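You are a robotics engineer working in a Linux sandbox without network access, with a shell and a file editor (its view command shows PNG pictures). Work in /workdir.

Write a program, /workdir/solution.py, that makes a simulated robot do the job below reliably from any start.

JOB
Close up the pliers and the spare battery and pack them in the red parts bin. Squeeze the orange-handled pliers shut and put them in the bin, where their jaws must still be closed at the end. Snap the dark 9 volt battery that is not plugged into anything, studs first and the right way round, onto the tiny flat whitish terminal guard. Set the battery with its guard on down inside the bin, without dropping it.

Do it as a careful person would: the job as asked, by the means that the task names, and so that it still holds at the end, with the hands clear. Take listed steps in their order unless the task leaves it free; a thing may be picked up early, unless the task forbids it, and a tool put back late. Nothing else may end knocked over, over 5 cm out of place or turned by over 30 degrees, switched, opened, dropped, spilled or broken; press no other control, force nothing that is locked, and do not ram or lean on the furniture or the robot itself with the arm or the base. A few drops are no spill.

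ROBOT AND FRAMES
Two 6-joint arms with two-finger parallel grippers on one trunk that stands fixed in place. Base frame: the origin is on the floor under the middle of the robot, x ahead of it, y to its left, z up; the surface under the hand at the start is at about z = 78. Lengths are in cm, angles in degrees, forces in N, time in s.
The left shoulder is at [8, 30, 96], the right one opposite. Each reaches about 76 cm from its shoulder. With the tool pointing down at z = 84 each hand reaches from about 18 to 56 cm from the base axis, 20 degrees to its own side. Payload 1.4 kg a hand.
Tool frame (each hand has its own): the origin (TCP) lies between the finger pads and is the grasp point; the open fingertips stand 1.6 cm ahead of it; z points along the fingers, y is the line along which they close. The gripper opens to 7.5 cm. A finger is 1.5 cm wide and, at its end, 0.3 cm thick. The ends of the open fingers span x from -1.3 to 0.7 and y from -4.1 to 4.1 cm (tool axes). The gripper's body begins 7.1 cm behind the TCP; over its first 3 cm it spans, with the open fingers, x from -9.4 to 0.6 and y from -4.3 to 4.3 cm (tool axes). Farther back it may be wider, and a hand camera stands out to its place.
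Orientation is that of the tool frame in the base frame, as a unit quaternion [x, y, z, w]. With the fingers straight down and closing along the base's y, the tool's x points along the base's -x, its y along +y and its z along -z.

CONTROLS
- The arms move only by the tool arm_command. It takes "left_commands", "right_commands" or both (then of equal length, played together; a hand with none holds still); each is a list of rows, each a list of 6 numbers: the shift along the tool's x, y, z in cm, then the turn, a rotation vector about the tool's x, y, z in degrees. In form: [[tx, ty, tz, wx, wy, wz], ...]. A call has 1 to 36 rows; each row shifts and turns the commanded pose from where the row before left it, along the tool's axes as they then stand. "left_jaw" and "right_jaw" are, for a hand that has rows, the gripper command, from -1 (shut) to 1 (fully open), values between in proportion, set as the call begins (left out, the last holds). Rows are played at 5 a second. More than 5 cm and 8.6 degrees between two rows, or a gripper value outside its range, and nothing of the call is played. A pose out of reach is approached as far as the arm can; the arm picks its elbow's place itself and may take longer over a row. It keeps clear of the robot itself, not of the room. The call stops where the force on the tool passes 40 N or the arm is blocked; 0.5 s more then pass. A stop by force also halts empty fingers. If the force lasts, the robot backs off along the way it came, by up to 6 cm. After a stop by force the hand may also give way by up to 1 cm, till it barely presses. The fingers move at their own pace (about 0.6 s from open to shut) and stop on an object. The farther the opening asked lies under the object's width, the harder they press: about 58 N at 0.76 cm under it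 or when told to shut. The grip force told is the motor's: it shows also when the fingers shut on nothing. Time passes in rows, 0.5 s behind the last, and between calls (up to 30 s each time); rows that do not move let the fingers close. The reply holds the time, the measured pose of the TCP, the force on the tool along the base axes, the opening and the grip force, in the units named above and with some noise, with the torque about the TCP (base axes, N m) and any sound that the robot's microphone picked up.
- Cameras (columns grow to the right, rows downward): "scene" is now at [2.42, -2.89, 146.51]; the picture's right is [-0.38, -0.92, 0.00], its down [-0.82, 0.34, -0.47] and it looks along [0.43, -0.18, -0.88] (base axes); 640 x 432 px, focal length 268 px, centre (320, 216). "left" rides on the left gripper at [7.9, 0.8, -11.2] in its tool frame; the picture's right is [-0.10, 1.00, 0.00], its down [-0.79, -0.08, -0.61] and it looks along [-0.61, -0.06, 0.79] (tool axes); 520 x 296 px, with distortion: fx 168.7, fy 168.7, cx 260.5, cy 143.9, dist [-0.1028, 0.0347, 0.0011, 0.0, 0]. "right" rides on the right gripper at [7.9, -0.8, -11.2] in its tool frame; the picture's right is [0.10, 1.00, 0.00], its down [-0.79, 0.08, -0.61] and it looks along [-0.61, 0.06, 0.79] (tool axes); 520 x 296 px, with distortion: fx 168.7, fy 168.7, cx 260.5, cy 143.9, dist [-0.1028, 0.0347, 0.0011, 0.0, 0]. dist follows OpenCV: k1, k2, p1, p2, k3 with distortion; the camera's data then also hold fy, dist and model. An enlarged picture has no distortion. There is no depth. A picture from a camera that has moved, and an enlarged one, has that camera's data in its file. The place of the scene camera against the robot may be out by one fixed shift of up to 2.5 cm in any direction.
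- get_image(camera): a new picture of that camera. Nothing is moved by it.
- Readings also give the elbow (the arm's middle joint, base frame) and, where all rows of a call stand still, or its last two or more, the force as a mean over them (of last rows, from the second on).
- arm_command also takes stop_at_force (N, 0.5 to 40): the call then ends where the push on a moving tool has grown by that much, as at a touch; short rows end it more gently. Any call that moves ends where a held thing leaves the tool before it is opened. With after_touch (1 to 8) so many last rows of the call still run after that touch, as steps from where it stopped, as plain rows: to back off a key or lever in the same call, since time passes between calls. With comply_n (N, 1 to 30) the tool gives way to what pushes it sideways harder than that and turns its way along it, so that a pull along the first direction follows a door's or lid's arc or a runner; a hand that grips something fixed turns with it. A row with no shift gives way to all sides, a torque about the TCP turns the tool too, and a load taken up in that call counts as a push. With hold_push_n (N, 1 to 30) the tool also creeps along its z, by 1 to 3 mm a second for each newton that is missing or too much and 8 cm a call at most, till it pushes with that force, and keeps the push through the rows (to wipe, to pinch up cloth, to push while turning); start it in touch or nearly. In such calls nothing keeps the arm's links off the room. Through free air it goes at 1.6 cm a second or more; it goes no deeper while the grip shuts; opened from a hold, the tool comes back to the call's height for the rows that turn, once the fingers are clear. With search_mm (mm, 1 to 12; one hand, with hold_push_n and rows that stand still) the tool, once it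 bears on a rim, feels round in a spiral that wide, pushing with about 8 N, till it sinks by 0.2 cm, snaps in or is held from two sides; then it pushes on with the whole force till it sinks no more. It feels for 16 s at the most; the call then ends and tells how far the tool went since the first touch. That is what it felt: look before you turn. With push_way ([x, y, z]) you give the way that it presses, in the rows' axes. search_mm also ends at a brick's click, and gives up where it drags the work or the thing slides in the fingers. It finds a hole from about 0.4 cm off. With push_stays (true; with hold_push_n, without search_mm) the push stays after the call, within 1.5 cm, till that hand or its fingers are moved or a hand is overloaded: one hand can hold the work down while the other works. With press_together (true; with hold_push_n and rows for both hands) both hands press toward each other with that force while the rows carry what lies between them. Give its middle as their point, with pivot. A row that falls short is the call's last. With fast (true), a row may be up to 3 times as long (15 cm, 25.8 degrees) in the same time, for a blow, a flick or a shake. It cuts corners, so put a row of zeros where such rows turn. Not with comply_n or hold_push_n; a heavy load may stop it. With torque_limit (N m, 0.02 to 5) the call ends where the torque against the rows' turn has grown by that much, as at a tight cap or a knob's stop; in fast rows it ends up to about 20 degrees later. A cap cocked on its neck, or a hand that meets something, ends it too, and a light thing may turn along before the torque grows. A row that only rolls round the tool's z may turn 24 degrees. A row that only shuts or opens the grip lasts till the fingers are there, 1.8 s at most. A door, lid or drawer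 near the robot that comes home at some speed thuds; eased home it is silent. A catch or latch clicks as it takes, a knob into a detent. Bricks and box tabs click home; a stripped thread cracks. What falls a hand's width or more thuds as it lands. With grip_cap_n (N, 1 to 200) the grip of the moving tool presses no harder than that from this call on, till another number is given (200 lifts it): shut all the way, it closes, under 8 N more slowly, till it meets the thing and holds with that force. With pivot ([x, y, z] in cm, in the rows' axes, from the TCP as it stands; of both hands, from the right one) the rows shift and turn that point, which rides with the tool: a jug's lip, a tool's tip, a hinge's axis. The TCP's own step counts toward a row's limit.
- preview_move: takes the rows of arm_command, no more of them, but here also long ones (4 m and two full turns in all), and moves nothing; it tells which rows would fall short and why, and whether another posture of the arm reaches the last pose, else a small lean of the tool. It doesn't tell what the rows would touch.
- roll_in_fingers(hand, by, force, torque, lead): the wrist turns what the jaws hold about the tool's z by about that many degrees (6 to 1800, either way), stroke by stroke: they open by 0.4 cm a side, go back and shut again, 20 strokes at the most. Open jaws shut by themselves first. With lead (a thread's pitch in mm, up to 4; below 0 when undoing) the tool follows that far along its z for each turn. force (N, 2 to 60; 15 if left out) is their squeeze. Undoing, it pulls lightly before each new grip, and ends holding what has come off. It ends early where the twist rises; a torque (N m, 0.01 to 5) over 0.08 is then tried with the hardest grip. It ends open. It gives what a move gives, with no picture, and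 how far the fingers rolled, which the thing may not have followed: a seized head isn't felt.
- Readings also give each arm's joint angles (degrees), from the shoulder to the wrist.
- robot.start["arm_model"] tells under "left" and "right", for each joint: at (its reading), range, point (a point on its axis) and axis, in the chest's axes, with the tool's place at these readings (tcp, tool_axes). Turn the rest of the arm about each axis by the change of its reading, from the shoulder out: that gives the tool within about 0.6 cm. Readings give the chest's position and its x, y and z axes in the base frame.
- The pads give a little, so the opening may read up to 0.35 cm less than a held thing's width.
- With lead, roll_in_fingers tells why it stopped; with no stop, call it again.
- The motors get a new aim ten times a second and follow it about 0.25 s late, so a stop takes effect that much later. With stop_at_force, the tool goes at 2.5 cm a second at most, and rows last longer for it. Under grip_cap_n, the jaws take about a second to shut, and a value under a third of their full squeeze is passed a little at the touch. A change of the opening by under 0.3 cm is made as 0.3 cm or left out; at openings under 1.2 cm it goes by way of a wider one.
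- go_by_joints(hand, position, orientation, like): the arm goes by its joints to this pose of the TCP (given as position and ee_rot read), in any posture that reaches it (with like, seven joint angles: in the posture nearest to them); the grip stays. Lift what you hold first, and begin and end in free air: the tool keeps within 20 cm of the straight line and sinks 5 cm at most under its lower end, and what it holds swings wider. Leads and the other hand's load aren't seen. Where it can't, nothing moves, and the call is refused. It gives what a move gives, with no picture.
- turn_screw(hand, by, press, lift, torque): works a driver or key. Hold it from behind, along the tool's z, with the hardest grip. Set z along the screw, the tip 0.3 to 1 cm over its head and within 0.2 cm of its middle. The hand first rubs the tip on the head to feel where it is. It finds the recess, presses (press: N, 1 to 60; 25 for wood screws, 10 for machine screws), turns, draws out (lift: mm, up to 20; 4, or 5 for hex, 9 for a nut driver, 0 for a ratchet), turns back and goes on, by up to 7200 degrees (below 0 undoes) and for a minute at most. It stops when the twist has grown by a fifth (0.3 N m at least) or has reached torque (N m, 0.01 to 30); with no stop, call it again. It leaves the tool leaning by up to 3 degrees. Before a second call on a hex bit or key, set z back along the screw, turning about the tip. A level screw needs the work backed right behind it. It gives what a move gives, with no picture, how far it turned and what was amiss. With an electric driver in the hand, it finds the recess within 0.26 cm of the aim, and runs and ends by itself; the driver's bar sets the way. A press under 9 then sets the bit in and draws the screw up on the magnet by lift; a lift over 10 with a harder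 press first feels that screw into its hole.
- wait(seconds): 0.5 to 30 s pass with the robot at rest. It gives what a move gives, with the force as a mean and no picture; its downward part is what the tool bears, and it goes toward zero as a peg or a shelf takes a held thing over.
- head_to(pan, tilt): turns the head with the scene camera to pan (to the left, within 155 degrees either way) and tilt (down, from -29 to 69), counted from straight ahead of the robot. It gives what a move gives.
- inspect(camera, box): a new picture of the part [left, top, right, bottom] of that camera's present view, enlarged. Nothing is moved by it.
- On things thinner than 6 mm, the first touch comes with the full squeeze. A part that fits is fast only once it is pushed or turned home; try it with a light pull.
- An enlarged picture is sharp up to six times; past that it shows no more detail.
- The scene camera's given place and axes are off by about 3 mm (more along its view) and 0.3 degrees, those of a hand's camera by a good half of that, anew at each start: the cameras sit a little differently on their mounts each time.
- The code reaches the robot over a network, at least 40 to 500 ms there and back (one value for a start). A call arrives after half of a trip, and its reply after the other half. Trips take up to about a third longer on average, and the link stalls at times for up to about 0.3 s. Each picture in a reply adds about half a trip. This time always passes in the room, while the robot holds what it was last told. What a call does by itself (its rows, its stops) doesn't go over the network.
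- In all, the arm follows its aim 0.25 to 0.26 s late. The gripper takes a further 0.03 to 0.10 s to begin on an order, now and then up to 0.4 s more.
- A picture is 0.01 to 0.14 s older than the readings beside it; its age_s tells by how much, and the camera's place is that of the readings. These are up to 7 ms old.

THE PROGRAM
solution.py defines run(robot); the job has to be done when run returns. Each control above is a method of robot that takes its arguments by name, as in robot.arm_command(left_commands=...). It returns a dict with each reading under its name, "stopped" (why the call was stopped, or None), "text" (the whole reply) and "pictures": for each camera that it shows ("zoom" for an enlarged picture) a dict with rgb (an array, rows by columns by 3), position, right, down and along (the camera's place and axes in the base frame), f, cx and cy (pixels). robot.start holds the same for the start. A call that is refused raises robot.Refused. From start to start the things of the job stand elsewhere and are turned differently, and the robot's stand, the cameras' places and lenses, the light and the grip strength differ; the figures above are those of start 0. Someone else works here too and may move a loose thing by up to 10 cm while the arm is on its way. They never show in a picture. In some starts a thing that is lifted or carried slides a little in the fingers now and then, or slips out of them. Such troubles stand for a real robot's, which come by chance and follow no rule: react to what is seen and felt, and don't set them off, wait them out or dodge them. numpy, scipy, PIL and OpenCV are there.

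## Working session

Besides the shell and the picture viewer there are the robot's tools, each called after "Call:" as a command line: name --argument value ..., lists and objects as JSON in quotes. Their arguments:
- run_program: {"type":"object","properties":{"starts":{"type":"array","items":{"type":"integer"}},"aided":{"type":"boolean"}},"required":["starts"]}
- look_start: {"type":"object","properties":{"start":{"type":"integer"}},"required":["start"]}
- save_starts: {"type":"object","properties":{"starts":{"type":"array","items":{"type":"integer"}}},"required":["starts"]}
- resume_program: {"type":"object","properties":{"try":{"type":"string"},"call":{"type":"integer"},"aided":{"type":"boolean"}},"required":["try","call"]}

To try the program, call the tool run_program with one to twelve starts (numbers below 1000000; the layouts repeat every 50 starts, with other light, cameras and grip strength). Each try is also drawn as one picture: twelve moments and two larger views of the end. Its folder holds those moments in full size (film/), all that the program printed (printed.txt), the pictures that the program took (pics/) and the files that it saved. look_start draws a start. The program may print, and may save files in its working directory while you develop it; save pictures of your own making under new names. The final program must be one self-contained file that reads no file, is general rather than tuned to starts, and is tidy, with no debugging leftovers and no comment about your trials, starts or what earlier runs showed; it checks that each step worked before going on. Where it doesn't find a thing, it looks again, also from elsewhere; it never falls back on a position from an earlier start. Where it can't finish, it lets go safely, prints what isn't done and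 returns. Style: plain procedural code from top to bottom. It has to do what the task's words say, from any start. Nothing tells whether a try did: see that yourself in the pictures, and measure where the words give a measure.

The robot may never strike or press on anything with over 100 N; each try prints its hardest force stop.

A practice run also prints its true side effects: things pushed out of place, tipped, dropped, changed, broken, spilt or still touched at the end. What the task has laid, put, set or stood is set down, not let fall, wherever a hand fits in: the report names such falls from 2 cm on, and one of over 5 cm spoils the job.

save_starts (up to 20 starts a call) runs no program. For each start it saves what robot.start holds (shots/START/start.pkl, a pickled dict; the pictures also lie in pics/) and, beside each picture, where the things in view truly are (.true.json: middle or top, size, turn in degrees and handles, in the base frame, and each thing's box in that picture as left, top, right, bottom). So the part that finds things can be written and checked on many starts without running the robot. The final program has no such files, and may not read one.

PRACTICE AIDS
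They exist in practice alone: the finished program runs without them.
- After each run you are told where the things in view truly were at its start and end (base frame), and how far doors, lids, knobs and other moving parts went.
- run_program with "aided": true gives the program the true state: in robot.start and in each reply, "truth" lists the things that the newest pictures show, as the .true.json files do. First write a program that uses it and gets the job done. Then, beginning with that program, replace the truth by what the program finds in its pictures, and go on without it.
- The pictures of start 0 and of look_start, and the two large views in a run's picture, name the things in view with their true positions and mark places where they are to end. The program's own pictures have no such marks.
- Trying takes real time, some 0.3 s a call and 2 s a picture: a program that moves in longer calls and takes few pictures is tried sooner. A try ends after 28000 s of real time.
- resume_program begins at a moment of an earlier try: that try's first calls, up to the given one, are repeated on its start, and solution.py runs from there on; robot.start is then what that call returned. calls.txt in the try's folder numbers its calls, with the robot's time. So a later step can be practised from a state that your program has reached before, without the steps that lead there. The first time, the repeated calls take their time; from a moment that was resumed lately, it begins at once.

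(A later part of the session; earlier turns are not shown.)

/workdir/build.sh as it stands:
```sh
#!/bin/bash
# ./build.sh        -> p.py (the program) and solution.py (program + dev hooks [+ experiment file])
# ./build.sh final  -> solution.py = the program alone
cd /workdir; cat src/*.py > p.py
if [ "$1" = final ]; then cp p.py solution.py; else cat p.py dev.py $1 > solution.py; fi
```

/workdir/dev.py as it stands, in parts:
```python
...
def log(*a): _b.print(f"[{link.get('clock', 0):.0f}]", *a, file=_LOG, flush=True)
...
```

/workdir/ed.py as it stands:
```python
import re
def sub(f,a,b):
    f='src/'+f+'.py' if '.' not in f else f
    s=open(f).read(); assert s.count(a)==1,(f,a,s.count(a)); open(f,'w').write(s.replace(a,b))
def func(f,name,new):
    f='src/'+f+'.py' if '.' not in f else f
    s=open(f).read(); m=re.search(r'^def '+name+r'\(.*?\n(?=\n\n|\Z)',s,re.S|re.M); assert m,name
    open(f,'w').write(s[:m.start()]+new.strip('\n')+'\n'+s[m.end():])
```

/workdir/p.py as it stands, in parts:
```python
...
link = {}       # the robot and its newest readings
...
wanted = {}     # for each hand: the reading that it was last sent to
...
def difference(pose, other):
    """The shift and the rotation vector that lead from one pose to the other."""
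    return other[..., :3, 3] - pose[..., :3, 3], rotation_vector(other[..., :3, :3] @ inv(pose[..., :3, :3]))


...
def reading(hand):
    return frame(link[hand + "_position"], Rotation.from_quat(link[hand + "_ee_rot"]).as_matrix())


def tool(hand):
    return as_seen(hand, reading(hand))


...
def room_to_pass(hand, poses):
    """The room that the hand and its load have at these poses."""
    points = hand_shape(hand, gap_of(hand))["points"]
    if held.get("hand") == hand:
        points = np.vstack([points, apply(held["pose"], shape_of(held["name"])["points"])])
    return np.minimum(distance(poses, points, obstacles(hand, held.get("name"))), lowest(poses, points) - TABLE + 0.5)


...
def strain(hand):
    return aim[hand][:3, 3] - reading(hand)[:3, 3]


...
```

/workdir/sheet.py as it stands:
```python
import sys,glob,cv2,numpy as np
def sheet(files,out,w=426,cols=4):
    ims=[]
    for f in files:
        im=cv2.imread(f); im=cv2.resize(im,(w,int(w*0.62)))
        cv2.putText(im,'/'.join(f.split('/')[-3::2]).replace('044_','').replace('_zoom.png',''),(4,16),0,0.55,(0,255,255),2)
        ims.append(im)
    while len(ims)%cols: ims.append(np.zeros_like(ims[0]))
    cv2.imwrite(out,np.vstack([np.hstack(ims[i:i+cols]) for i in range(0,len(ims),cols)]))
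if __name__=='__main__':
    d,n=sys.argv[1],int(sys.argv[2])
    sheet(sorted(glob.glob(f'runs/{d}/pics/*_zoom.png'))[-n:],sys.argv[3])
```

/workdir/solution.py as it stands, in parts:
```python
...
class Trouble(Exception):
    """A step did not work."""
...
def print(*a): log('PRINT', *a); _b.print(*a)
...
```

View /workdir/v/a.png

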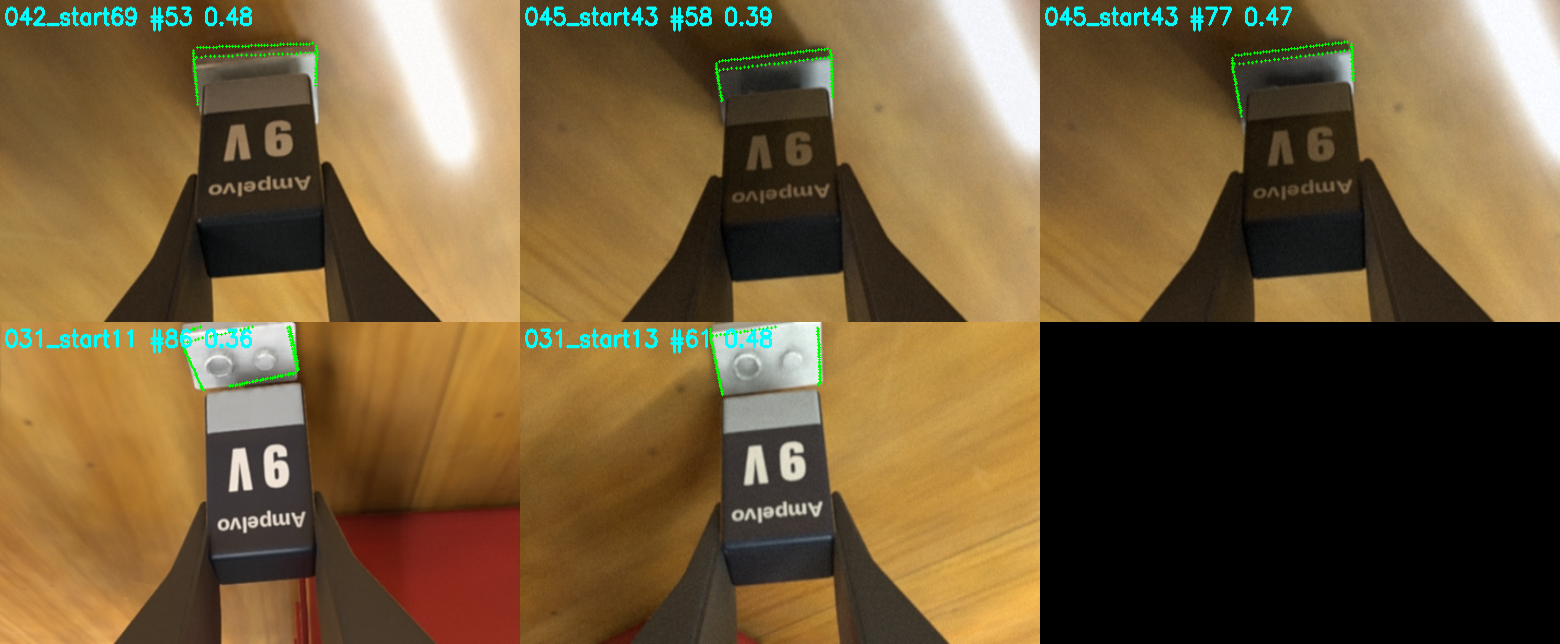

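```bash
cd /workdir && cat runs/0{29,31,33,34,35,42,43,44,45}_*/printed.txt | cut -c1-90 | sort | uniq -c | sort -rn; grep -l "slipped" runs/0{1,2,3,4}*/printed.txt | tr '\n' ' '; echo; ls runs | grep -o "start[0-9]*" | sed 's/start//' | sort -nu | tr '\n' ' '; echo; for d in runs/0{29,31,33,34,35,42}_*; do echo -n "$(basename $d | sed 's/.*start//'):$(grep -m1 'truth bin' $d/log.txt | grep -o '\[[0-9.]*, [-0-9.]*' | tr -d '[ ') "; done
```

```text
     79 Done.
     41 Trouble: no hand has room to move the battery.
     19 Trouble: the left hand was held up.
     13 Trouble: the battery cannot be seen in the expected place.
     10 Trouble: the pliers cannot be seen in the expected place.
      9 Trouble: the guard cannot be seen under the battery.
      4 Trouble: the guard cannot be seen in the expected place.
      4 Trouble: the bin has been moved.
      4 Trouble: the battery cannot be found.
      3 Trouble: the right hand was held up.
      3 Trouble: the right arm is at the end of its reach.
      2 Trouble: the left arm is at the end of its reach.
      1 Trouble: the pliers slipped out of the fingers.
      1 Trouble: the pliers lies where the left hand has no room.
      1 Trouble: the pliers did not come down where it should.
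      1 Trouble: the battery did not come down where it should.
      1 Trouble: stopped in row 1 (left hand): the arm was blocked (hand on something outside); th
      1 Trouble: no hand has room to squeeze the pliers.
      1 Not done: the pliers are not packed shut; the guard is not on the battery; the battery is 
      1 Not done: the guard is not on the battery; the battery is not packed.
      1 Not done: the battery is not packed.
runs/033_start6/printed.txt runs/036_start100/printed.txt runs/036_start101/printed.txt runs/036_start105/printed.txt runs/036_start107/printed.txt runs/036_start108/printed.txt runs/036_start112/printed.txt runs/036_start114/printed.txt runs/036_start122/printed.txt runs/037_start101/printed.txt runs/037_start105/printed.txt runs/037_start114/printed.txt runs/037_start122/printed.txt runs/038_start105/printed.txt runs/038_start112/printed.txt runs/038_start114/printed.txt runs/038_start122/printed.txt 
0 1 2 3 4 5 6 7 8 9 10 11 12 13 14 15 16 17 18 19 20 21 22 23 24 25 26 27 28 29 30 31 32 33 34 35 36 37 38 39 40 41 42 43 44 45 46 47 48 49 50 52 53 55 56 57 58 60 61 62 64 65 68 69 70 71 73 76 79 81 85 87 89 100 101 105 107 108 112 114 121 122 133 
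0:50.1,-6.1 1:52.6,-3.9 12:53.3,-11.4 14:60.4,-7.1 22:55.0,-7.0 31:54.8,10.4 5:59.8,-5.1 8:54.3,-3.3 10:60.0,-7.0 11:65.2,-7.0 13:54.9,-12.0 15:50.0,-7.0 16:50.0,-7.0 17:55.0,-7.0 18:54.1,-3.7 2:55.0,-2.0 3:59.6,-6.2 4:59.6,-13.8 7:55.0,-7.0 9:54.9,-7.2 19:55.3,-6.2 20:55.8,-11.7 21:55.1,-6.3 23:60.0,-2.0 24:60.0,-12.0 25:57.7,-0.9 26:60.2,-2.0 27:55.0,-2.0 28:59.8,-1.8 4:59.6,-13.8 52:55.1,-2.0 6:50.0,-9.5 29:59.4,-15.8 30:60.0,-12.2 32:47.3,-10.6 33:58.9,-8.6 34:49.1,-15.3 35:55.0,-1.9 36:55.0,-2.1 37:63.1,-7.9 38:55.0,-7.6 39:55.0,-2.0 61:64.9,-6.8 70:55.9,-11.7 11:64.1,-7.1 25:57.7,-0.8 28:59.7,-1.8 29:59.2,-4.3 30:59.9,-12.0 32:47.3,-10.6 33:59.0,-8.6 37:63.1,-8.4 73:60.0,-2.0 76:60.3,-1.9 79:59.1,-4.3 87:62.5,-7.8 50:50.0,-7.0 53:59.8,-6.4 55:60.1,-4.7 56:50.0,-10.2 57:55.0,-7.0 58:54.3,-3.4 60:60.0,-7.0 62:53.4,-11.2 64:60.1,-7.0 68:54.1,-3.7 69:55.2,-6.2 70:55.9,-11.7 
```

```bash
cd /workdir && python3 - <<'EOF'
from ed import sub
sub('e_look', '''    if share < 0.5:
        raise Trouble("the guard cannot be seen under the battery")''', '''    if share < 0.4:     # part of its outline may lie in the battery's shadow
        raise Trouble("the guard cannot be seen under the battery")''')
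sub('f_job', 'f"the {name} lies where the {hand} hand has no room"', 'f"the {hand} hand has no room at the {name}"')
sub('f_job', 'f"the {name} did not come down where it should"', 'f"the {name} did not come down in the right place"')
EOF
./build.sh final && python3 -m py_compile solution.py && diff bak/solution_final1.py solution.py; cp solution.py bak/solution_final2.py
```

```text
1182c1182
<     if share < 0.5:
---
>     if share < 0.4:     # part of its outline may lie in the battery's shadow
1277c1277
<         raise Trouble(f"the {name} lies where the {hand} hand has no room")
---
>         raise Trouble(f"the {hand} hand has no room at the {name}")
1313c1313
<         raise Trouble(f"the {name} did not come down where it should")
---
>         raise Trouble(f"the {name} did not come down in the right place")
```

Call:
run_program --starts '[211,237,241,229,225,232,243,249,204,228,231,246]'

```text
start 211: the program ran to its end; ended at 773 s after 697 calls; force stops 0; side effects: none; picture: runs/046_start211/film.png
truly, at the start (base frame, cm): pliers handle middle [35.7, -11.6, 78.9], turned to 30.0 degrees (shut 0.0, open 30.0); orange combination pliers middle [41.2, -11.4, 78.9], turned -82.0 degrees; battery terminal guard middle [60.1, 12.5, 78.3], turned 157.0 degrees; spare 9 volt battery middle [63.0, 20.0, 80.3], turned -90.0 degrees; red parts bin middle [65.0, -7.0, 84.2], turned 0.0 degrees; cream surface socket middle [79.9, 30.8, 80.0], turned -84.0 degrees; light blue cable middle [82.6, -35.9, 78.8]
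truly, at the end (base frame, cm): pliers handle middle [65.0, -6.3, 79.3], turned to 0.0 degrees (shut 0.0, open 30.0); orange combination pliers middle [67.7, -8.1, 79.3], turned -86.0 degrees; spare 9 volt battery middle [62.8, -14.9, 81.1], turned 85.0 degrees; red parts bin middle [64.4, -7.2, 84.2], turned -1.0 degrees
truly, parts that move: pliers handle turns from 0 (shut) to 30 (open) degrees: 30 at the start, -0 to 30 on the way, 0 at the end; white switch first rocker turns from -7 (shut) to 7 (open) degrees: -7 at the start, -7 to -7 on the way, -7 at the end; white switch third rocker turns from -7 (shut) to 7 (open) degrees: 7 at the start, 7 to 7 on the way, 7 at the end; white switch second rocker turns from -7 (shut) to 7 (open) degrees: 7 at the start, 7 to 7 on the way, 7 at the end
Trouble: the right hand was held up.
Trouble: the right hand was held up.
Trouble: the guard cannot be seen in the expected place.
Done.

start 237: the program ran to its end; ended at 943 s after 956 calls; force stops 0; side effects: none; picture: runs/046_start237/film.png
truly, at the start (base frame, cm): pliers handle middle [37.2, -15.2, 78.9], turned to 30.0 degrees (shut 0.0, open 30.0); orange combination pliers middle [42.4, -13.6, 78.9], turned -67.0 degrees; battery terminal guard middle [58.0, 12.2, 78.3], turned 144.0 degrees; spare 9 volt battery middle [63.0, 20.0, 80.3], turned -90.0 degrees; red parts bin middle [63.9, -8.0, 84.2], turned 176.0 degrees; cream surface socket middle [79.9, 30.8, 80.0], turned -84.0 degrees; light blue cable middle [82.6, -35.9, 78.8]
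truly, at the end (base frame, cm): pliers handle middle [63.2, -10.4, 79.3], turned to 0.0 degrees (shut 0.0, open 30.0); orange combination pliers middle [65.7, -12.3, 79.3], turned -88.0 degrees; spare 9 volt battery middle [58.8, -15.8, 81.1], turned 89.0 degrees; red parts bin middle [62.5, -12.0, 84.2], turned 172.0 degrees
truly, parts that move: pliers handle turns from 0 (shut) to 30 (open) degrees: 30 at the start, -0 to 30 on the way, 0 at the end; white switch third rocker turns from -7 (shut) to 7 (open) degrees: 7 at the start, 7 to 7 on the way, 7 at the end; white switch second rocker turns from -7 (shut) to 7 (open) degrees: 7 at the start, 7 to 7 on the way, 7 at the end; white switch first rocker turns from -7 (shut) to 7 (open) degrees: -7 at the start, -7 to -7 on the way, -7 at the end
Trouble: the right hand was held up.
Trouble: the right hand was held up.
Trouble: the right hand was held up.
Trouble: the right hand was held up.
Trouble: the right hand was held up.
Trouble: the right arm is at the end of its reach.
Done.

start 241: the program ran to its end; ended at 582 s after 476 calls; force stops 0; side effects: none; picture: runs/046_start241/film.png
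truly, at the start (base frame, cm): pliers handle middle [36.7, -10.9, 78.9], turned to 30.0 degrees (shut 0.0, open 30.0); orange combination pliers middle [41.8, -13.0, 78.9], turned -106.0 degrees; battery terminal guard middle [55.7, 16.4, 78.3], turned -151.0 degrees; spare 9 volt battery middle [63.0, 20.0, 80.3], turned -90.0 degrees; red parts bin middle [65.0, -7.0, 84.2], turned 0.0 degrees; cream surface socket middle [79.9, 30.8, 80.0], turned -84.0 degrees; light blue cable middle [82.6, -35.9, 78.8]
truly, at the end (base frame, cm): pliers handle middle [65.5, -5.4, 79.3], turned to 0.0 degrees (shut 0.0, open 30.0); orange combination pliers middle [67.8, -7.6, 79.3], turned -95.0 degrees; spare 9 volt battery middle [61.6, -13.9, 81.1], turned -80.0 degrees; red parts bin middle [64.3, -7.0, 84.2], turned 0.0 degrees
truly, parts that move: pliers handle turns from 0 (shut) to 30 (open) degrees: 30 at the start, -0 to 30 on the way, 0 at the end; white switch first rocker turns from -7 (shut) to 7 (open) degrees: -7 at the start, -7 to -7 on the way, -7 at the end; white switch second rocker turns from -7 (shut) to 7 (open) degrees: 7 at the start, 7 to 7 on the way, 7 at the end; white switch third rocker turns from -7 (shut) to 7 (open) degrees: 7 at the start, 7 to 7 on the way, 7 at the end
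Done.

start 229: the program ran to its end; ended at 539 s after 466 calls; force stops 0; side effects: none; picture: runs/046_start229/film.png
truly, at the start (base frame, cm): pliers handle middle [36.1, -11.3, 78.9], turned to 30.0 degrees (shut 0.0, open 30.0); orange combination pliers middle [41.4, -12.5, 78.9], turned -97.0 degrees; battery terminal guard middle [53.8, 11.8, 78.3], turned -54.0 degrees; spare 9 volt battery middle [58.0, 20.0, 80.3], turned -90.0 degrees; red parts bin middle [59.1, -4.3, 84.2], turned 10.0 degrees; cream surface socket middle [74.9, 30.8, 80.0], turned -84.0 degrees; light blue cable middle [77.6, -35.9, 78.8]; white cable middle [80.4, -40.0, 79.2]; tall blue housing middle [66.5, 63.5, 81.2], turned -104.0 degrees
truly, at the end (base frame, cm): pliers handle middle [59.8, -2.8, 79.3], turned to 0.0 degrees (shut 0.0, open 30.0); orange combination pliers middle [62.5, -4.5, 79.3], turned -85.0 degrees; battery terminal guard middle [55.8, -1.4, 78.7], turned -83.0 degrees; tall blue housing middle [66.5, 63.5, 81.2], turned -104.0 degrees; cream surface socket middle [74.9, 30.8, 80.0], turned -84.0 degrees; red parts bin middle [59.2, -4.3, 84.2], turned 10.0 degrees
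truly, parts that move: pliers handle turns from 0 (shut) to 30 (open) degrees: 30 at the start, -0 to 30 on the way, 0 at the end; white switch second rocker turns from -7 (shut) to 7 (open) degrees: 7 at the start, 7 to 7 on the way, 7 at the end; earth terminal screw turns from 0 (shut) to 540 (open) degrees: 0 at the start, 0 to 0 on the way, 0 at the end; white switch first rocker turns from -7 (shut) to 7 (open) degrees: -7 at the start, -7 to -7 on the way, -7 at the end; white switch third rocker turns from -7 (shut) to 7 (open) degrees: 7 at the start, 7 to 7 on the way, 7 at the end
Trouble: the pliers cannot be seen in the expected place.
Done.

start 225: the program ran to its end; ended at 554 s after 485 calls; force stops 0; side effects: none; picture: runs/046_start225/film.png
truly, at the start (base frame, cm): pliers handle middle [35.9, -10.9, 78.9], turned to 30.0 degrees (shut 0.0, open 30.0); orange combination pliers middle [41.3, -11.4, 78.9], turned -90.0 degrees; battery terminal guard middle [38.1, 15.7, 78.3], turned 11.0 degrees; spare 9 volt battery middle [58.0, 25.0, 80.3], turned -90.0 degrees; short red wire middle [64.5, -21.6, 78.2], turned -116.0 degrees; red parts bin middle [57.7, -0.8, 84.2], turned 173.0 degrees; cream surface socket middle [74.9, 35.8, 80.0], turned -84.0 degrees; light blue cable middle [77.6, -30.9, 78.8]; white cable middle [80.4, -35.0, 79.2]; white triple switch middle [76.9, 9.1, 79.2], turned -93.0 degrees
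truly, at the end (base frame, cm): pliers handle middle [59.1, 0.7, 79.3], turned to 0.0 degrees (shut 0.0, open 30.0); orange combination pliers middle [61.8, -0.9, 79.3], turned -81.0 degrees; battery terminal guard middle [54.8, -5.4, 78.7], turned 83.0 degrees; spare 9 volt battery middle [54.8, -5.4, 81.1], turned 84.0 degrees; cream surface socket middle [74.9, 35.8, 80.0], turned -84.0 degrees
truly, parts that move: pliers handle turns from 0 (shut) to 30 (open) degrees: 30 at the start, -0 to 30 on the way, 0 at the end; white switch third rocker turns from -7 (shut) to 7 (open) degrees: 7 at the start, 7 to 7 on the way, 7 at the end; white switch second rocker turns from -7 (shut) to 7 (open) degrees: 7 at the start, 7 to 7 on the way, 7 at the end; white switch first rocker turns from -7 (shut) to 7 (open) degrees: -7 at the start, -7 to -7 on the way, -7 at the end
Done.

start 232: the program ran to its end; ended at 554 s after 458 calls; force stops 0; side effects: none; picture: runs/046_start232/film.png
truly, at the start (base frame, cm): pliers handle middle [27.9, -19.7, 78.9], turned to 30.0 degrees (shut 0.0, open 30.0); orange combination pliers middle [33.1, -21.3, 78.9], turned -101.0 degrees; battery terminal guard middle [37.1, 5.9, 78.3], turned -77.0 degrees; short red wire middle [54.5, -31.6, 78.2], turned -116.0 degrees; spare 9 volt battery middle [48.0, 15.0, 80.3], turned -90.0 degrees; red parts bin middle [47.3, -10.6, 84.2], turned 0.0 degrees; cream surface socket middle [64.9, 25.8, 80.0], turned -84.0 degrees; light blue cable middle [67.6, -40.9, 78.8]; clear-handled screwdriver middle [68.4, -10.5, 78.8], turned 17.0 degrees; tall blue housing middle [56.5, 58.5, 81.2], turned -104.0 degrees; white cable middle [70.4, -45.0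, 79.2]; single-stripped white lead middle [66.5, -6.3, 78.2], turned -168.0 degrees; single-stripped blue lead middle [71.2, -8.0, 78.2], turned 179.0 degrees; white switch third rocker middle [65.0, -0.8, 80.4], turned to 7.0 degrees (shut -7.0, open 7.0); white switch second rocker middle [66.9, -0.9, 80.4], turned to 7.0 degrees (shut -7.0, open 7.0); white triple switch middle [66.9, -0.9, 79.2], turned -93.0 degrees
truly, at the end (base frame, cm): pliers handle middle [45.9, -9.0, 79.3], turned to 0.0 degrees (shut 0.0, open 30.0); orange combination pliers middle [48.5, -10.8, 79.3], turned -86.0 degrees; battery terminal guard middle [42.7, -12.9, 78.7], turned 91.0 degrees; short red wire middle [54.5, -31.6, 78.2], turned -116.0 degrees; spare 9 volt battery middle [42.7, -12.9, 81.1], turned 93.0 degrees; red parts bin middle [47.3, -10.6, 84.2], turned 0.0 degrees; tall blue housing middle [56.5, 58.5, 81.2], turned -104.0 degrees; cream surface socket middle [64.9, 25.8, 80.0], turned -84.0 degrees; light blue cable middle [67.6, -40.9, 78.8]; white cable middle [70.4, -45.0, 79.2]; clear-handled screwdriver middle [68.4, -10.5, 78.8], turned 17.0 degrees
truly, parts that move: pliers handle turns from 0 (shut) to 30 (open) degrees: 30 at the start, -0 to 30 on the way, 0 at the end; white switch third rocker turns from -7 (shut) to 7 (open) degrees: 7 at the start, 7 to 7 on the way, 7 at the end; white switch second rocker turns from -7 (shut) to 7 (open) degrees: 7 at the start, 7 to 7 on the way, 7 at the end; white switch first rocker turns from -7 (shut) to 7 (open) degrees: -7 at the start, -7 to -7 on the way, -7 at the end
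Done.

start 243: the program ran to its end; ended at 586 s after 453 calls; force stops 0; side effects: none; picture: runs/046_start243/film.png
truly, at the start (base frame, cm): pliers handle middle [23.9, -22.8, 78.9], turned to 30.0 degrees (shut 0.0, open 30.0); orange combination pliers middle [29.0, -24.9, 78.9], turned -106.0 degrees; battery terminal guard middle [37.2, 1.5, 78.3], turned -36.0 degrees; short red wire middle [54.5, -31.6, 78.2], turned -116.0 degrees; spare 9 volt battery middle [48.0, 15.0, 80.3], turned -90.0 degrees; red parts bin middle [50.0, -12.0, 84.2], turned 0.0 degrees; cream surface socket middle [64.9, 25.8, 80.0], turned -84.0 degrees; light blue cable middle [67.6, -40.9, 78.8]; clear-handled screwdriver middle [68.4, -10.5, 78.8], turned 17.0 degrees; tall blue housing middle [56.5, 58.5, 81.2], turned -104.0 degrees; white cable middle [70.4, -45.0, 79.2]; single-stripped blue lead middle [71.2, -8.0, 78.2], turned 179.0 degrees; white switch third rocker middle [65.0, -0.8, 80.4], turned to 7.0 degrees (shut -7.0, open 7.0); dark blue cable middle [75.2, -46.0, 78.3]; white switch second rocker middle [66.9, -0.9, 80.4], turned to 7.0 degrees (shut -7.0, open 7.0); white triple switch middle [66.9, -0.9, 79.2], turned -93.0 degrees
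truly, at the end (base frame, cm): pliers handle middle [47.9, -10.5, 79.3], turned to 0.0 degrees (shut 0.0, open 30.0); orange combination pliers middle [50.5, -12.3, 79.3], turned -86.0 degrees; battery terminal guard middle [53.5, -19.4, 78.7], turned 102.0 degrees; short red wire middle [54.5, -31.6, 78.2], turned -116.0 degrees; spare 9 volt battery middle [53.5, -19.4, 81.1], turned 104.0 degrees; red parts bin middle [50.0, -12.0, 84.2], turned 0.0 degrees; tall blue housing middle [56.5, 58.5, 81.2], turned -104.0 degrees; cream surface socket middle [64.9, 25.8, 80.0], turned -84.0 degrees; light blue cable middle [67.6, -40.9, 78.8]; white cable middle [70.4, -45.0, 79.2]; clear-handled screwdriver middle [68.4, -10.5, 78.8], turned 17.0 degrees; dark blue cable middle [75.2, -46.0, 78.3]
truly, parts that move: pliers handle turns from 0 (shut) to 30 (open) degrees: 30 at the start, -0 to 30 on the way, 0 at the end; white switch third rocker turns from -7 (shut) to 7 (open) degrees: 7 at the start, 7 to 7 on the way, 7 at the end; white switch second rocker turns from -7 (shut) to 7 (open) degrees: 7 at the start, 7 to 7 on the way, 7 at the end; white switch first rocker turns from -7 (shut) to 7 (open) degrees: -7 at the start, -7 to -7 on the way, -7 at the end
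Done.

start 249: the program ran to its end; ended at 389 s after 367 calls; force stops 0; side effects: none; picture: runs/046_start249/film.png
truly, at the start (base frame, cm): pliers handle middle [34.2, -28.5, 78.9], turned to 30.0 degrees (shut 0.0, open 30.0); orange combination pliers middle [35.9, -33.7, 78.9], turned -156.0 degrees; battery terminal guard middle [43.6, 13.2, 78.3], turned -167.0 degrees; short red wire middle [54.5, -31.6, 78.2], turned -116.0 degrees; spare 9 volt battery middle [48.0, 15.0, 80.3], turned -90.0 degrees; red parts bin middle [50.0, -12.0, 84.2], turned 0.0 degrees; cream surface socket middle [64.9, 25.8, 80.0], turned -84.0 degrees; light blue cable middle [67.6, -40.9, 78.8]; clear-handled screwdriver middle [68.4, -10.5, 78.8], turned 17.0 degrees; tall blue housing middle [56.5, 58.5, 81.2], turned -104.0 degrees; white cable middle [70.4, -45.0, 79.2]; single-stripped blue lead middle [71.2, -8.0, 78.2], turned 179.0 degrees; white switch third rocker middle [65.0, -0.8, 80.4], turned to 7.0 degrees (shut -7.0, open 7.0); dark blue cable middle [75.2, -46.0, 78.3]; white switch second rocker middle [66.9, -0.9, 80.4], turned to 7.0 degrees (shut -7.0, open 7.0); white triple switch middle [66.9, -0.9, 79.2], turned -93.0 degrees
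truly, at the end (base frame, cm): pliers handle middle [48.4, -10.4, 79.3], turned to 0.0 degrees (shut 0.0, open 30.0); orange combination pliers middle [51.1, -12.2, 79.3], turned -85.0 degrees; battery terminal guard middle [46.1, -18.3, 78.7], turned -178.0 degrees; spare 9 volt battery middle [46.1, -18.3, 81.1], turned -178.0 degrees; short red wire middle [54.5, -31.6, 78.2], turned -116.0 degrees; red parts bin middle [50.0, -12.0, 84.2], turned 0.0 degrees; tall blue housing middle [56.5, 58.5, 81.2], turned -104.0 degrees; cream surface socket middle [64.9, 25.8, 80.0], turned -84.0 degrees; light blue cable middle [67.6, -40.9, 78.8]; white cable middle [70.4, -45.0, 79.2]; clear-handled screwdriver middle [68.4, -10.5, 78.8], turned 17.0 degrees
truly, parts that move: pliers handle turns from 0 (shut) to 30 (open) degrees: 30 at the start, -0 to 30 on the way, 0 at the end; white switch third rocker turns from -7 (shut) to 7 (open) degrees: 7 at the start, 7 to 7 on the way, 7 at the end; white switch second rocker turns from -7 (shut) to 7 (open) degrees: 7 at the start, 7 to 7 on the way, 7 at the end; white switch first rocker turns from -7 (shut) to 7 (open) degrees: -7 at the start, -7 to -7 on the way, -7 at the end
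Done.

start 204: the program ran to its end; ended at 521 s after 476 calls; force stops 0; side effects: none; picture: runs/046_start204/film.png
truly, at the start (base frame, cm): pliers handle middle [37.8, -23.0, 78.9], turned to 30.0 degrees (shut 0.0, open 30.0); orange combination pliers middle [42.8, -25.1, 78.9], turned -108.0 degrees; battery terminal guard middle [46.6, -2.2, 78.3], turned -14.0 degrees; spare 9 volt battery middle [58.0, 15.0, 80.3], turned -90.0 degrees; red parts bin middle [59.6, -13.8, 84.2], turned 0.0 degrees; cream surface socket middle [74.9, 25.8, 80.0], turned -84.0 degrees; tall blue housing middle [66.5, 58.5, 81.2], turned -104.0 degrees; light blue cable middle [77.6, -40.9, 78.8]; clear-handled screwdriver middle [78.4, -10.5, 78.8], turned 17.0 degrees; white cable middle [80.4, -45.0, 79.2]
truly, at the end (base frame, cm): pliers handle middle [61.0, -12.0, 79.3], turned to -0.0 degrees (shut 0.0, open 30.0); orange combination pliers middle [63.6, -13.8, 79.3], turned -86.0 degrees; battery terminal guard middle [57.8, -20.4, 78.7], turned 178.0 degrees; red parts bin middle [59.6, -13.8, 84.2], turned 0.0 degrees; tall blue housing middle [66.5, 58.5, 81.2], turned -104.0 degrees
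truly, parts that move: pliers handle turns from 0 (shut) to 30 (open) degrees: 30 at the start, -0 to 30 on the way, -0 at the end; white switch third rocker turns from -7 (shut) to 7 (open) degrees: 7 at the start, 7 to 7 on the way, 7 at the end; white switch second rocker turns from -7 (shut) to 7 (open) degrees: 7 at the start, 7 to 7 on the way, 7 at the end; white switch first rocker turns from -7 (shut) to 7 (open) degrees: -7 at the start, -7 to -7 on the way, -7 at the end; white switch third return screw turns from 0 (shut) to 540 (open) degrees: 0 at the start, 0 to 0 on the way, 0 at the end
Done.

start 228: the program ran to its end; ended at 722 s after 552 calls; force stops 0; side effects: none; picture: runs/046_start228/film.png
truly, at the start (base frame, cm): pliers handle middle [36.6, -11.0, 78.9], turned to 30.0 degrees (shut 0.0, open 30.0); orange combination pliers middle [42.0, -10.9, 78.9], turned -83.0 degrees; battery terminal guard middle [52.5, 18.5, 78.3], turned -153.0 degrees; spare 9 volt battery middle [58.0, 20.0, 80.3], turned -90.0 degrees; short red wire middle [64.5, -26.6, 78.2], turned -116.0 degrees; red parts bin middle [59.7, -1.8, 84.2], turned 172.0 degrees; cream surface socket middle [74.9, 30.8, 80.0], turned -84.0 degrees; light blue cable middle [77.6, -35.9, 78.8]; white cable middle [80.4, -40.0, 79.2]; tall blue housing middle [66.5, 63.5, 81.2], turned -104.0 degrees
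truly, at the end (base frame, cm): pliers handle middle [61.0, -0.9, 79.3], turned to 0.0 degrees (shut 0.0, open 30.0); orange combination pliers middle [63.8, -2.5, 79.3], turned -81.0 degrees; spare 9 volt battery middle [57.3, -6.2, 81.1], turned 84.0 degrees; cream surface socket middle [74.9, 30.8, 80.0], turned -84.0 degrees; tall blue housing middle [66.5, 63.5, 81.2], turned -104.0 degrees
truly, parts that move: pliers handle turns from 0 (shut) to 30 (open) degrees: 30 at the start, -0 to 30 on the way, 0 at the end; white switch third rocker turns from -7 (shut) to 7 (open) degrees: 7 at the start, 7 to 7 on the way, 7 at the end; white switch second rocker turns from -7 (shut) to 7 (open) degrees: 7 at the start, 7 to 7 on the way, 7 at the end; white switch first rocker turns from -7 (shut) to 7 (open) degrees: -7 at the start, -7 to -7 on the way, -7 at the end
Trouble: the pliers cannot be seen in the expected place.
Done.

start 231: the program ran to its end; ended at 682 s after 477 calls; force stops 0; side effects: none; picture: runs/046_start231/film.png
truly, at the start (base frame, cm): pliers handle middle [31.0, -11.3, 78.9], turned to 30.0 degrees (shut 0.0, open 30.0); orange combination pliers middle [35.4, -8.0, 78.9], turned -48.0 degrees; battery terminal guard middle [40.0, 15.1, 78.3], turned -157.0 degrees; spare 9 volt battery middle [53.0, 25.0, 80.3], turned -90.0 degrees; short red wire middle [59.5, -21.6, 78.2], turned -116.0 degrees; red parts bin middle [54.8, 10.3, 84.2], turned 0.0 degrees; cream surface socket middle [69.9, 35.8, 80.0], turned -84.0 degrees; light blue cable middle [72.6, -30.9, 78.8]; white cable middle [75.4, -35.0, 79.2]; white triple switch middle [71.9, 9.1, 79.2], turned -93.0 degrees; white switch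 first rocker middle [73.9, 9.0, 80.4], turned to -7.0 degrees (shut -7.0, open 7.0); single-stripped white lead middle [71.5, 3.7, 78.2], turned -168.0 degrees; dark blue cable middle [80.2, -36.0, 78.3]; clear-handled screwdriver middle [73.4, -0.5, 78.8], turned 17.0 degrees; dark red cable middle [81.3, -38.9, 78.8]
truly, at the end (base frame, cm): pliers handle middle [57.8, 9.2, 79.3], turned to 0.0 degrees (shut 0.0, open 30.0); orange combination pliers middle [55.2, 11.0, 79.3], turned 93.0 degrees; battery terminal guard middle [50.9, 5.6, 78.7], turned -84.0 degrees; red parts bin middle [54.8, 10.3, 84.2], turned 0.0 degrees; cream surface socket middle [69.9, 35.8, 80.0], turned -84.0 degrees; spare 9 volt battery middle [50.9, 5.6, 81.1], turned -84.0 degrees; light blue cable middle [72.6, -30.9, 78.8]; white cable middle [75.4, -35.0, 79.2]; tall blue housing middle [61.5, 68.5, 81.2], turned -104.0 degrees
truly, parts that move: pliers handle turns from 0 (shut) to 30 (open) degrees: 30 at the start, -0 to 30 on the way, 0 at the end; white switch first rocker turns from -7 (shut) to 7 (open) degrees: -7 at the start, -7 to -7 on the way, -7 at the end; white switch second rocker turns from -7 (shut) to 7 (open) degrees: 7 at the start, 7 to 7 on the way, 7 at the end; white switch third rocker turns from -7 (shut) to 7 (open) degrees: 7 at the start, 7 to 7 on the way, 7 at the end
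Done.

start 246: the program ran to its end; ended at 533 s after 466 calls; force stops 0; side effects: none; picture: runs/046_start246/film.png
truly, at the start (base frame, cm): pliers handle middle [36.0, -9.5, 78.9], turned to 30.0 degrees (shut 0.0, open 30.0); orange combination pliers middle [40.7, -12.3, 78.9], turned -115.0 degrees; battery terminal guard middle [44.5, 23.5, 78.3], turned 105.0 degrees; spare 9 volt battery middle [58.0, 25.0, 80.3], turned -90.0 degrees; short red wire middle [64.5, -21.6, 78.2], turned -116.0 degrees; red parts bin middle [58.9, 8.1, 84.2], turned 10.0 degrees; cream surface socket middle [74.9, 35.8, 80.0], turned -84.0 degrees; light blue cable middle [77.6, -30.9, 78.8]; white cable middle [80.4, -35.0, 79.2]; white triple switch middle [76.9, 9.1, 79.2], turned -93.0 degrees
truly, at the end (base frame, cm): pliers handle middle [61.7, 7.7, 79.3], turned to 0.0 degrees (shut 0.0, open 30.0); orange combination pliers middle [59.1, 9.5, 79.3], turned 95.0 degrees; battery terminal guard middle [53.5, 10.6, 78.7], turned 99.0 degrees; spare 9 volt battery middle [53.5, 10.6, 81.1], turned 99.0 degrees; red parts bin middle [58.4, 8.8, 84.2], turned 10.0 degrees; cream surface socket middle [74.9, 35.8, 80.0], turned -84.0 degrees
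truly, parts that move: pliers handle turns from 0 (shut) to 30 (open) degrees: 30 at the start, -0 to 30 on the way, 0 at the end; white switch first rocker turns from -7 (shut) to 7 (open) degrees: -7 at the start, -7 to -7 on the way, -7 at the end; white switch second rocker turns from -7 (shut) to 7 (open) degrees: 7 at the start, 7 to 7 on the way, 7 at the end; earth terminal screw turns from 0 (shut) to 540 (open) degrees: 0 at the start, 0 to 0 on the way, 0 at the end; live terminal screw turns from 0 (shut) to 540 (open) degrees: 0 at the start, 0 to 0 on the way, 0 at the end; neutral terminal screw turns from 0 (shut) to 540 (open) degrees: 0 at the start, 0 to 0 on the way, 0 at the end
Trouble: the guard cannot be seen in the expected place.
Done.
```

```bash
cd /workdir && cmp solution.py bak/solution_final2.py && echo "solution.py is final2"; python3 - <<'EOF'
import glob
from sheet import sheet
fs=sorted(glob.glob('runs/046_start237/pics/*_zoom.png'),key=lambda f:int(f.split('/')[-1].split('_')[0]))
print(len(fs),' '.join(f.split('/')[-1].split('_')[0] for f in fs))
EOF
grep -n -B14 "held up" runs/035_start37/log.txt runs/035_start87/log.txt runs/034_start37/log.txt 2>/dev/null | grep -E "choose|route|held up" | cut -c1-220 | head -20
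```

```text
solution.py is final2
220 008 009 010 011 012 014 015 016 017 025 026 032 053 059 060 066 083 086 088 090 093 106 107 108 109 110 111 112 113 116 118 122 124 126 140 141 142 143 144 145 146 147 151 179 185 186 189 206 208 210 213 215 217 219 221 235 236 237 238 241 242 243 244 248 250 252 254 257 260 267 272 281 282 283 284 285 286 287 288 292 321 326 327 332 348 350 352 355 357 359 361 363 367 371 376 380 384 388 392 397 401 405 412 413 419 449 450 451 452 453 454 455 456 457 459 461 464 466 468 470 478 479 480 481 482 483 484 485 489 513 519 520 523 537 539 542 544 546 548 550 552 559 563 567 572 583 620 621 622 623 624 625 626 633 634 635 640 646 647 651 674 677 706 711 712 717 736 743 744 753 778 783 784 789 806 809 810 815 828 830 831 840 841 846 847 848 849 850 854 882 894 895 900 918 920 922 925 927 928 932 936 940 944 950 984 985 986 987 988 989 990 991 992 996 997 998 999 1007 1008 1013
runs/035_start37/log.txt-125-[89] choose -> pliers right width 6.48 grip z [ 0.21 -0.03 -0.98] goal [ 68.8  -13.13  79.51] y-83.5 t28.0 final True
runs/035_start37/log.txt-126-[89] route -> right to [67.73 -9.19 85.03] q [ 20.  68.  32.  53. -17. 109.] least 0.26 top 101 call 82
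runs/035_start37/log.txt-133-[98] route -> right to [67.73 -9.19 85.03] q [ 20.  67.  34.  51. -17. 110.] least 0.26 top 105 call 86
runs/035_start37/log.txt:134:[102] PRINT Trouble: the right hand was held up.
runs/035_start87/log.txt-88-[81] route -> right to [64.43 -8.87 85.07] q [ 19.  66.  37.  50. -13. 113.] least 0.52 top 109 call 74
runs/035_start87/log.txt:95:[93] PRINT Trouble: the right hand was held up.
```

View /workdir/runs/046_start237/film.png

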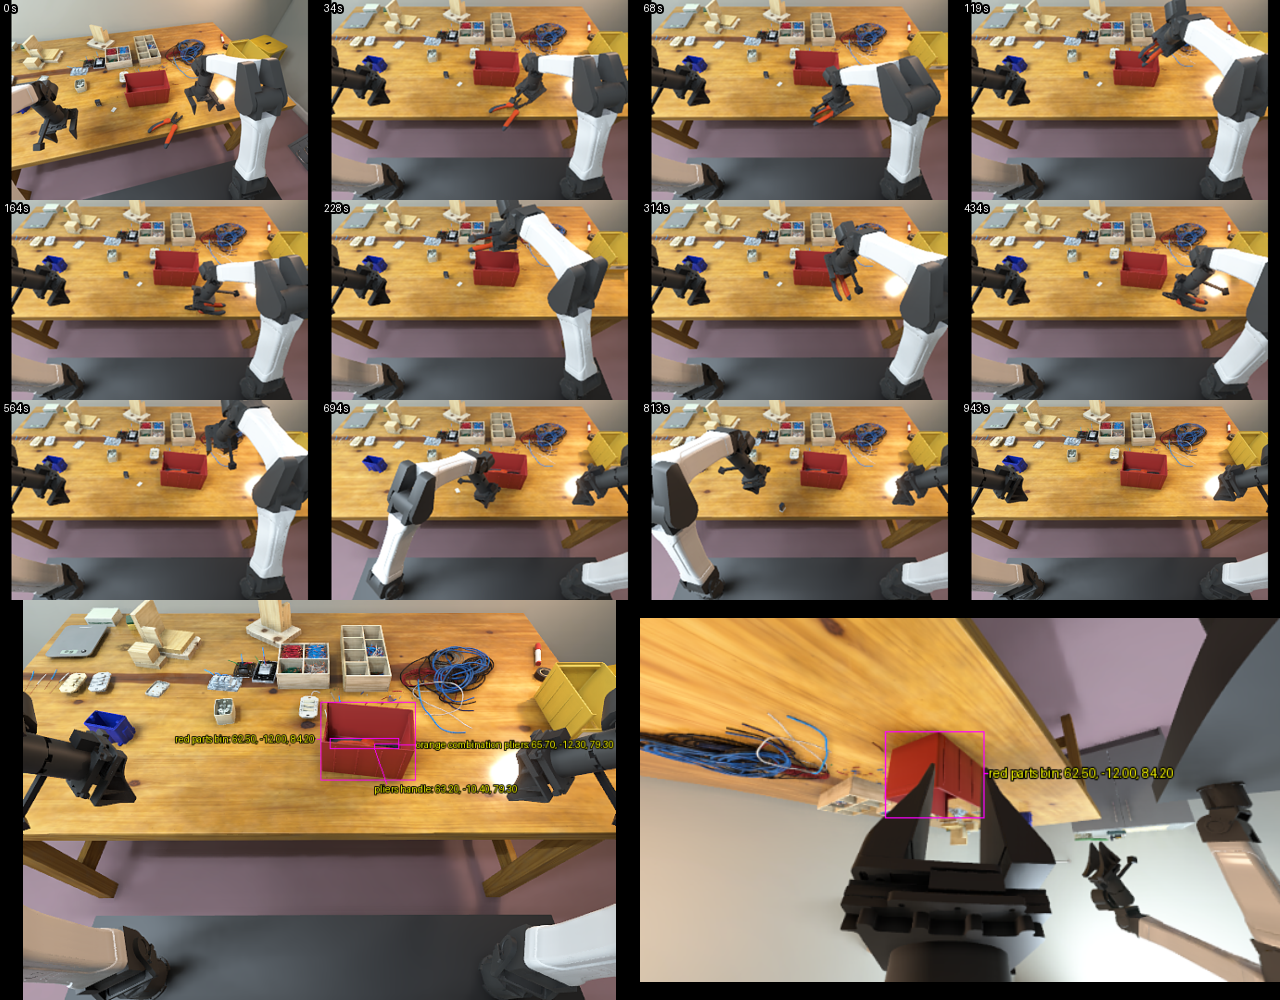

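```bash
cd /workdir && python3 - <<'EOF'
from sheet import sheet
ns=[83,86,88,90,93,106,122,124,126,140,213,217,219,221,235,254,260,267,272,281,355,361,367,376,388,397,405,412,413,419,449,464,468,470,478,546,552,563,572,583]
sheet([f'runs/046_start237/pics/{n:03d}_zoom.png' for n in ns],'/tmp/s237.png',w=250,cols=8)
EOF
```

```text
(no output)
```

View /tmp/s237.png

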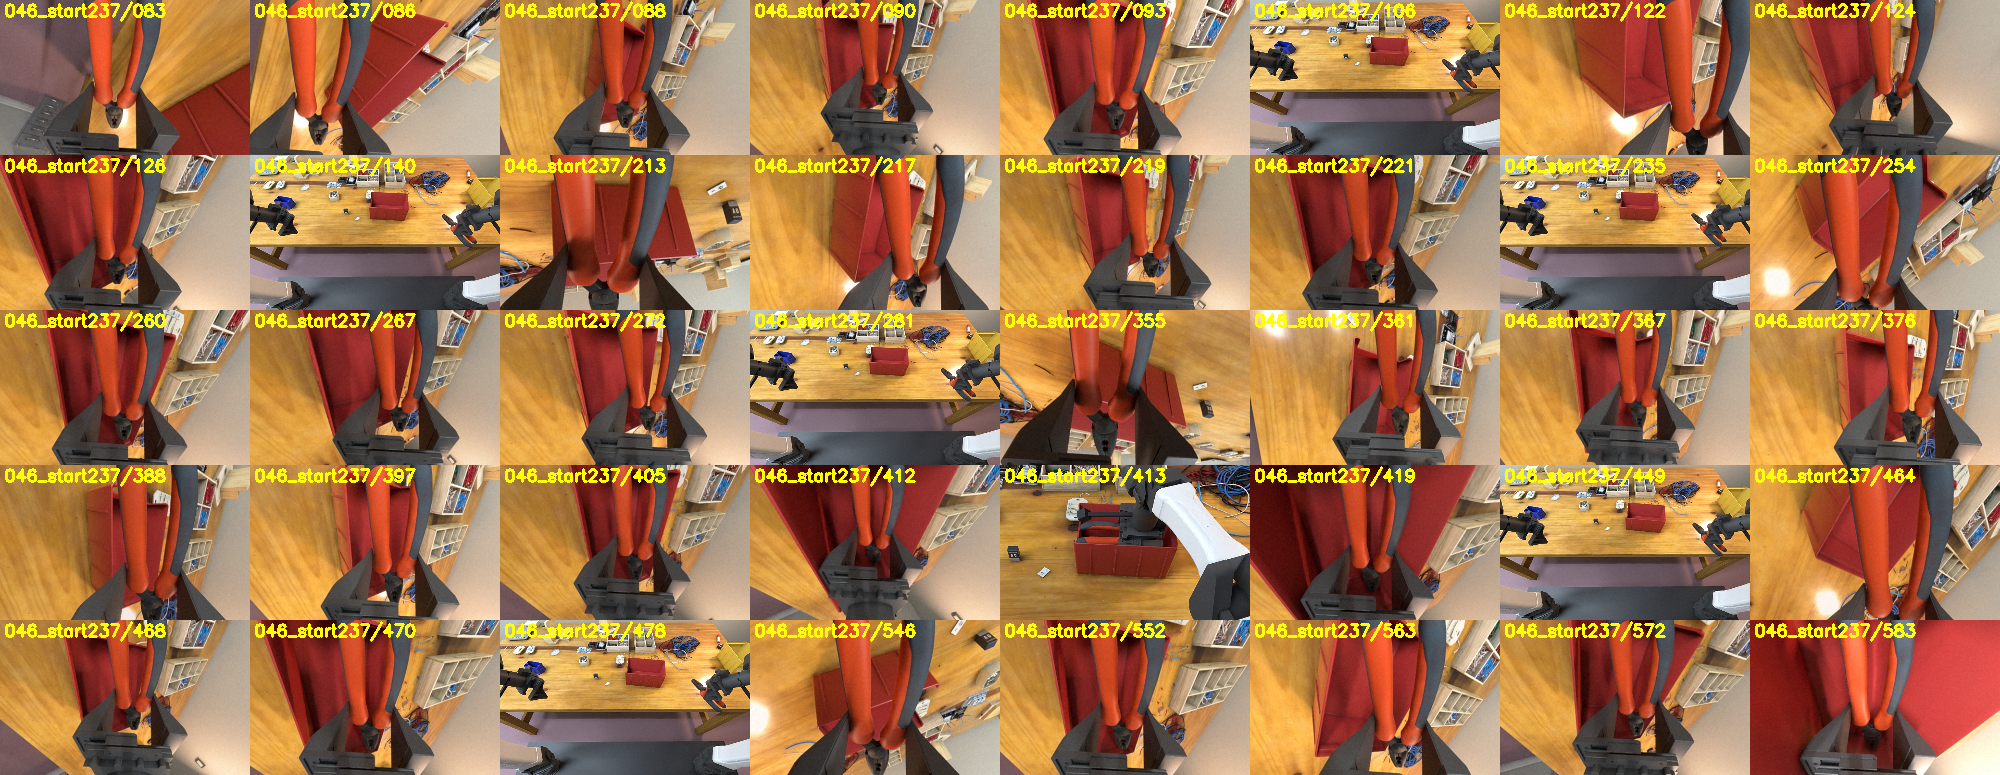

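```bash
cd /workdir && cat > x_far.py <<'EOF'

_follow = follow
_command = command
_F = [0]
def command(hand, poses):
    try: _command(hand, poses)
    finally:
        if _F[0] and held:
            log(f"     f{_F[0]} {tool(hand)[:3, 3]} q {np.round(link[hand + '_joint angles'])} F {link[hand + '_contact_force']} strain {strain(hand)} {norm(strain(hand)):.1f} room {room_to_pass(hand, tool(hand)[None])[0]:.1f} lag {difference(wanted[hand], reading(hand))[0]} {difference(wanted[hand], reading(hand))[1]} bin {_T['red parts bin']['centre']}")
def follow(hand, path, carefully, watch=False):
    _F[0] = 1 + carefully
    try: _follow(hand, path, carefully, watch)
    finally: _F[0] = 0
def snap_battery():
    raise SystemError('stop here')
EOF
./build.sh x_far.py
```

```text
(no output)
```

Call:
run_program --starts '[237,211]' --aided true

```text
start 237: the program ran to its end; ended at 215 s after 203 calls; force stops 0; side effects: none; picture: runs/047_start237/film.png
truly, at the start (base frame, cm): pliers handle middle [37.2, -15.2, 78.9], turned to 30.0 degrees (shut 0.0, open 30.0); orange combination pliers middle [42.4, -13.6, 78.9], turned -67.0 degrees; battery terminal guard middle [58.0, 12.2, 78.3], turned 144.0 degrees; spare 9 volt battery middle [63.0, 20.0, 80.3], turned -90.0 degrees; red parts bin middle [63.9, -8.0, 84.2], turned 176.0 degrees; cream surface socket middle [79.9, 30.8, 80.0], turned -84.0 degrees; light blue cable middle [82.6, -35.9, 78.8]
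truly, at the end (base frame, cm): pliers handle middle [63.7, -6.5, 79.3], turned to 0.0 degrees (shut 0.0, open 30.0); orange combination pliers middle [66.5, -8.0, 79.3], turned -80.0 degrees; battery terminal guard middle [58.0, 12.2, 78.3], turned 144.0 degrees; spare 9 volt battery middle [63.0, 20.0, 80.3], turned -90.0 degrees; red parts bin middle [62.4, -7.9, 84.2], turned 177.0 degrees
truly, parts that move: pliers handle turns from 0 (shut) to 30 (open) degrees: 30 at the start, -0 to 30 on the way, 0 at the end; white switch third rocker turns from -7 (shut) to 7 (open) degrees: 7 at the start, 7 to 7 on the way, 7 at the end; white switch second rocker turns from -7 (shut) to 7 (open) degrees: 7 at the start, 7 to 7 on the way, 7 at the end; white switch first rocker turns from -7 (shut) to 7 (open) degrees: -7 at the start, -7 to -7 on the way, -7 at the end
Trouble: the right arm is at the end of its reach.
Traceback (most recent call last):
  File "solution.py", line 1608, in run
    try: (globals().get('experiment') or _run)(_Robot(robot))
         ~~~~~~~~~~~~~~~~~~~~~~~~~~~~~~~~~~~~~^^^^^^^^^^^^^^^
  File "solution.py", line 1512, in run
    steps_left()[0][0]()
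    ~~~~~~~~~~~~~~~~~~^^
  File "solution.py", line 1637, in snap_battery
    raise SystemError('stop here')
SystemError: stop here

start 211: the program ran to its end; ended at 206 s after 186 calls; force stops 0; side effects: none; picture: runs/047_start211/film.png
truly, at the start (base frame, cm): pliers handle middle [35.7, -11.6, 78.9], turned to 30.0 degrees (shut 0.0, open 30.0); orange combination pliers middle [41.2, -11.4, 78.9], turned -82.0 degrees; battery terminal guard middle [60.1, 12.5, 78.3], turned 157.0 degrees; spare 9 volt battery middle [63.0, 20.0, 80.3], turned -90.0 degrees; red parts bin middle [65.0, -7.0, 84.2], turned 0.0 degrees; cream surface socket middle [79.9, 30.8, 80.0], turned -84.0 degrees; light blue cable middle [82.6, -35.9, 78.8]
truly, at the end (base frame, cm): pliers handle middle [66.1, -6.1, 79.3], turned to 0.0 degrees (shut 0.0, open 30.0); orange combination pliers middle [68.7, -7.9, 79.3], turned -86.0 degrees; battery terminal guard middle [60.1, 12.5, 78.3], turned 157.0 degrees; spare 9 volt battery middle [63.0, 20.0, 80.3], turned -90.0 degrees; red parts bin middle [64.7, -7.3, 84.3], turned -1.0 degrees
truly, parts that move: pliers handle turns from 0 (shut) to 30 (open) degrees: 30 at the start, -0 to 30 on the way, 0 at the end; white switch first rocker turns from -7 (shut) to 7 (open) degrees: -7 at the start, -7 to -7 on the way, -7 at the end
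Traceback (most recent call last):
  File "solution.py", line 1608, in run
    try: (globals().get('experiment') or _run)(_Robot(robot))
         ~~~~~~~~~~~~~~~~~~~~~~~~~~~~~~~~~~~~~^^^^^^^^^^^^^^^
  File "solution.py", line 1512, in run
    steps_left()[0][0]()
    ~~~~~~~~~~~~~~~~~~^^
  File "solution.py", line 1637, in snap_battery
    raise SystemError('stop here')
SystemError: stop here
```

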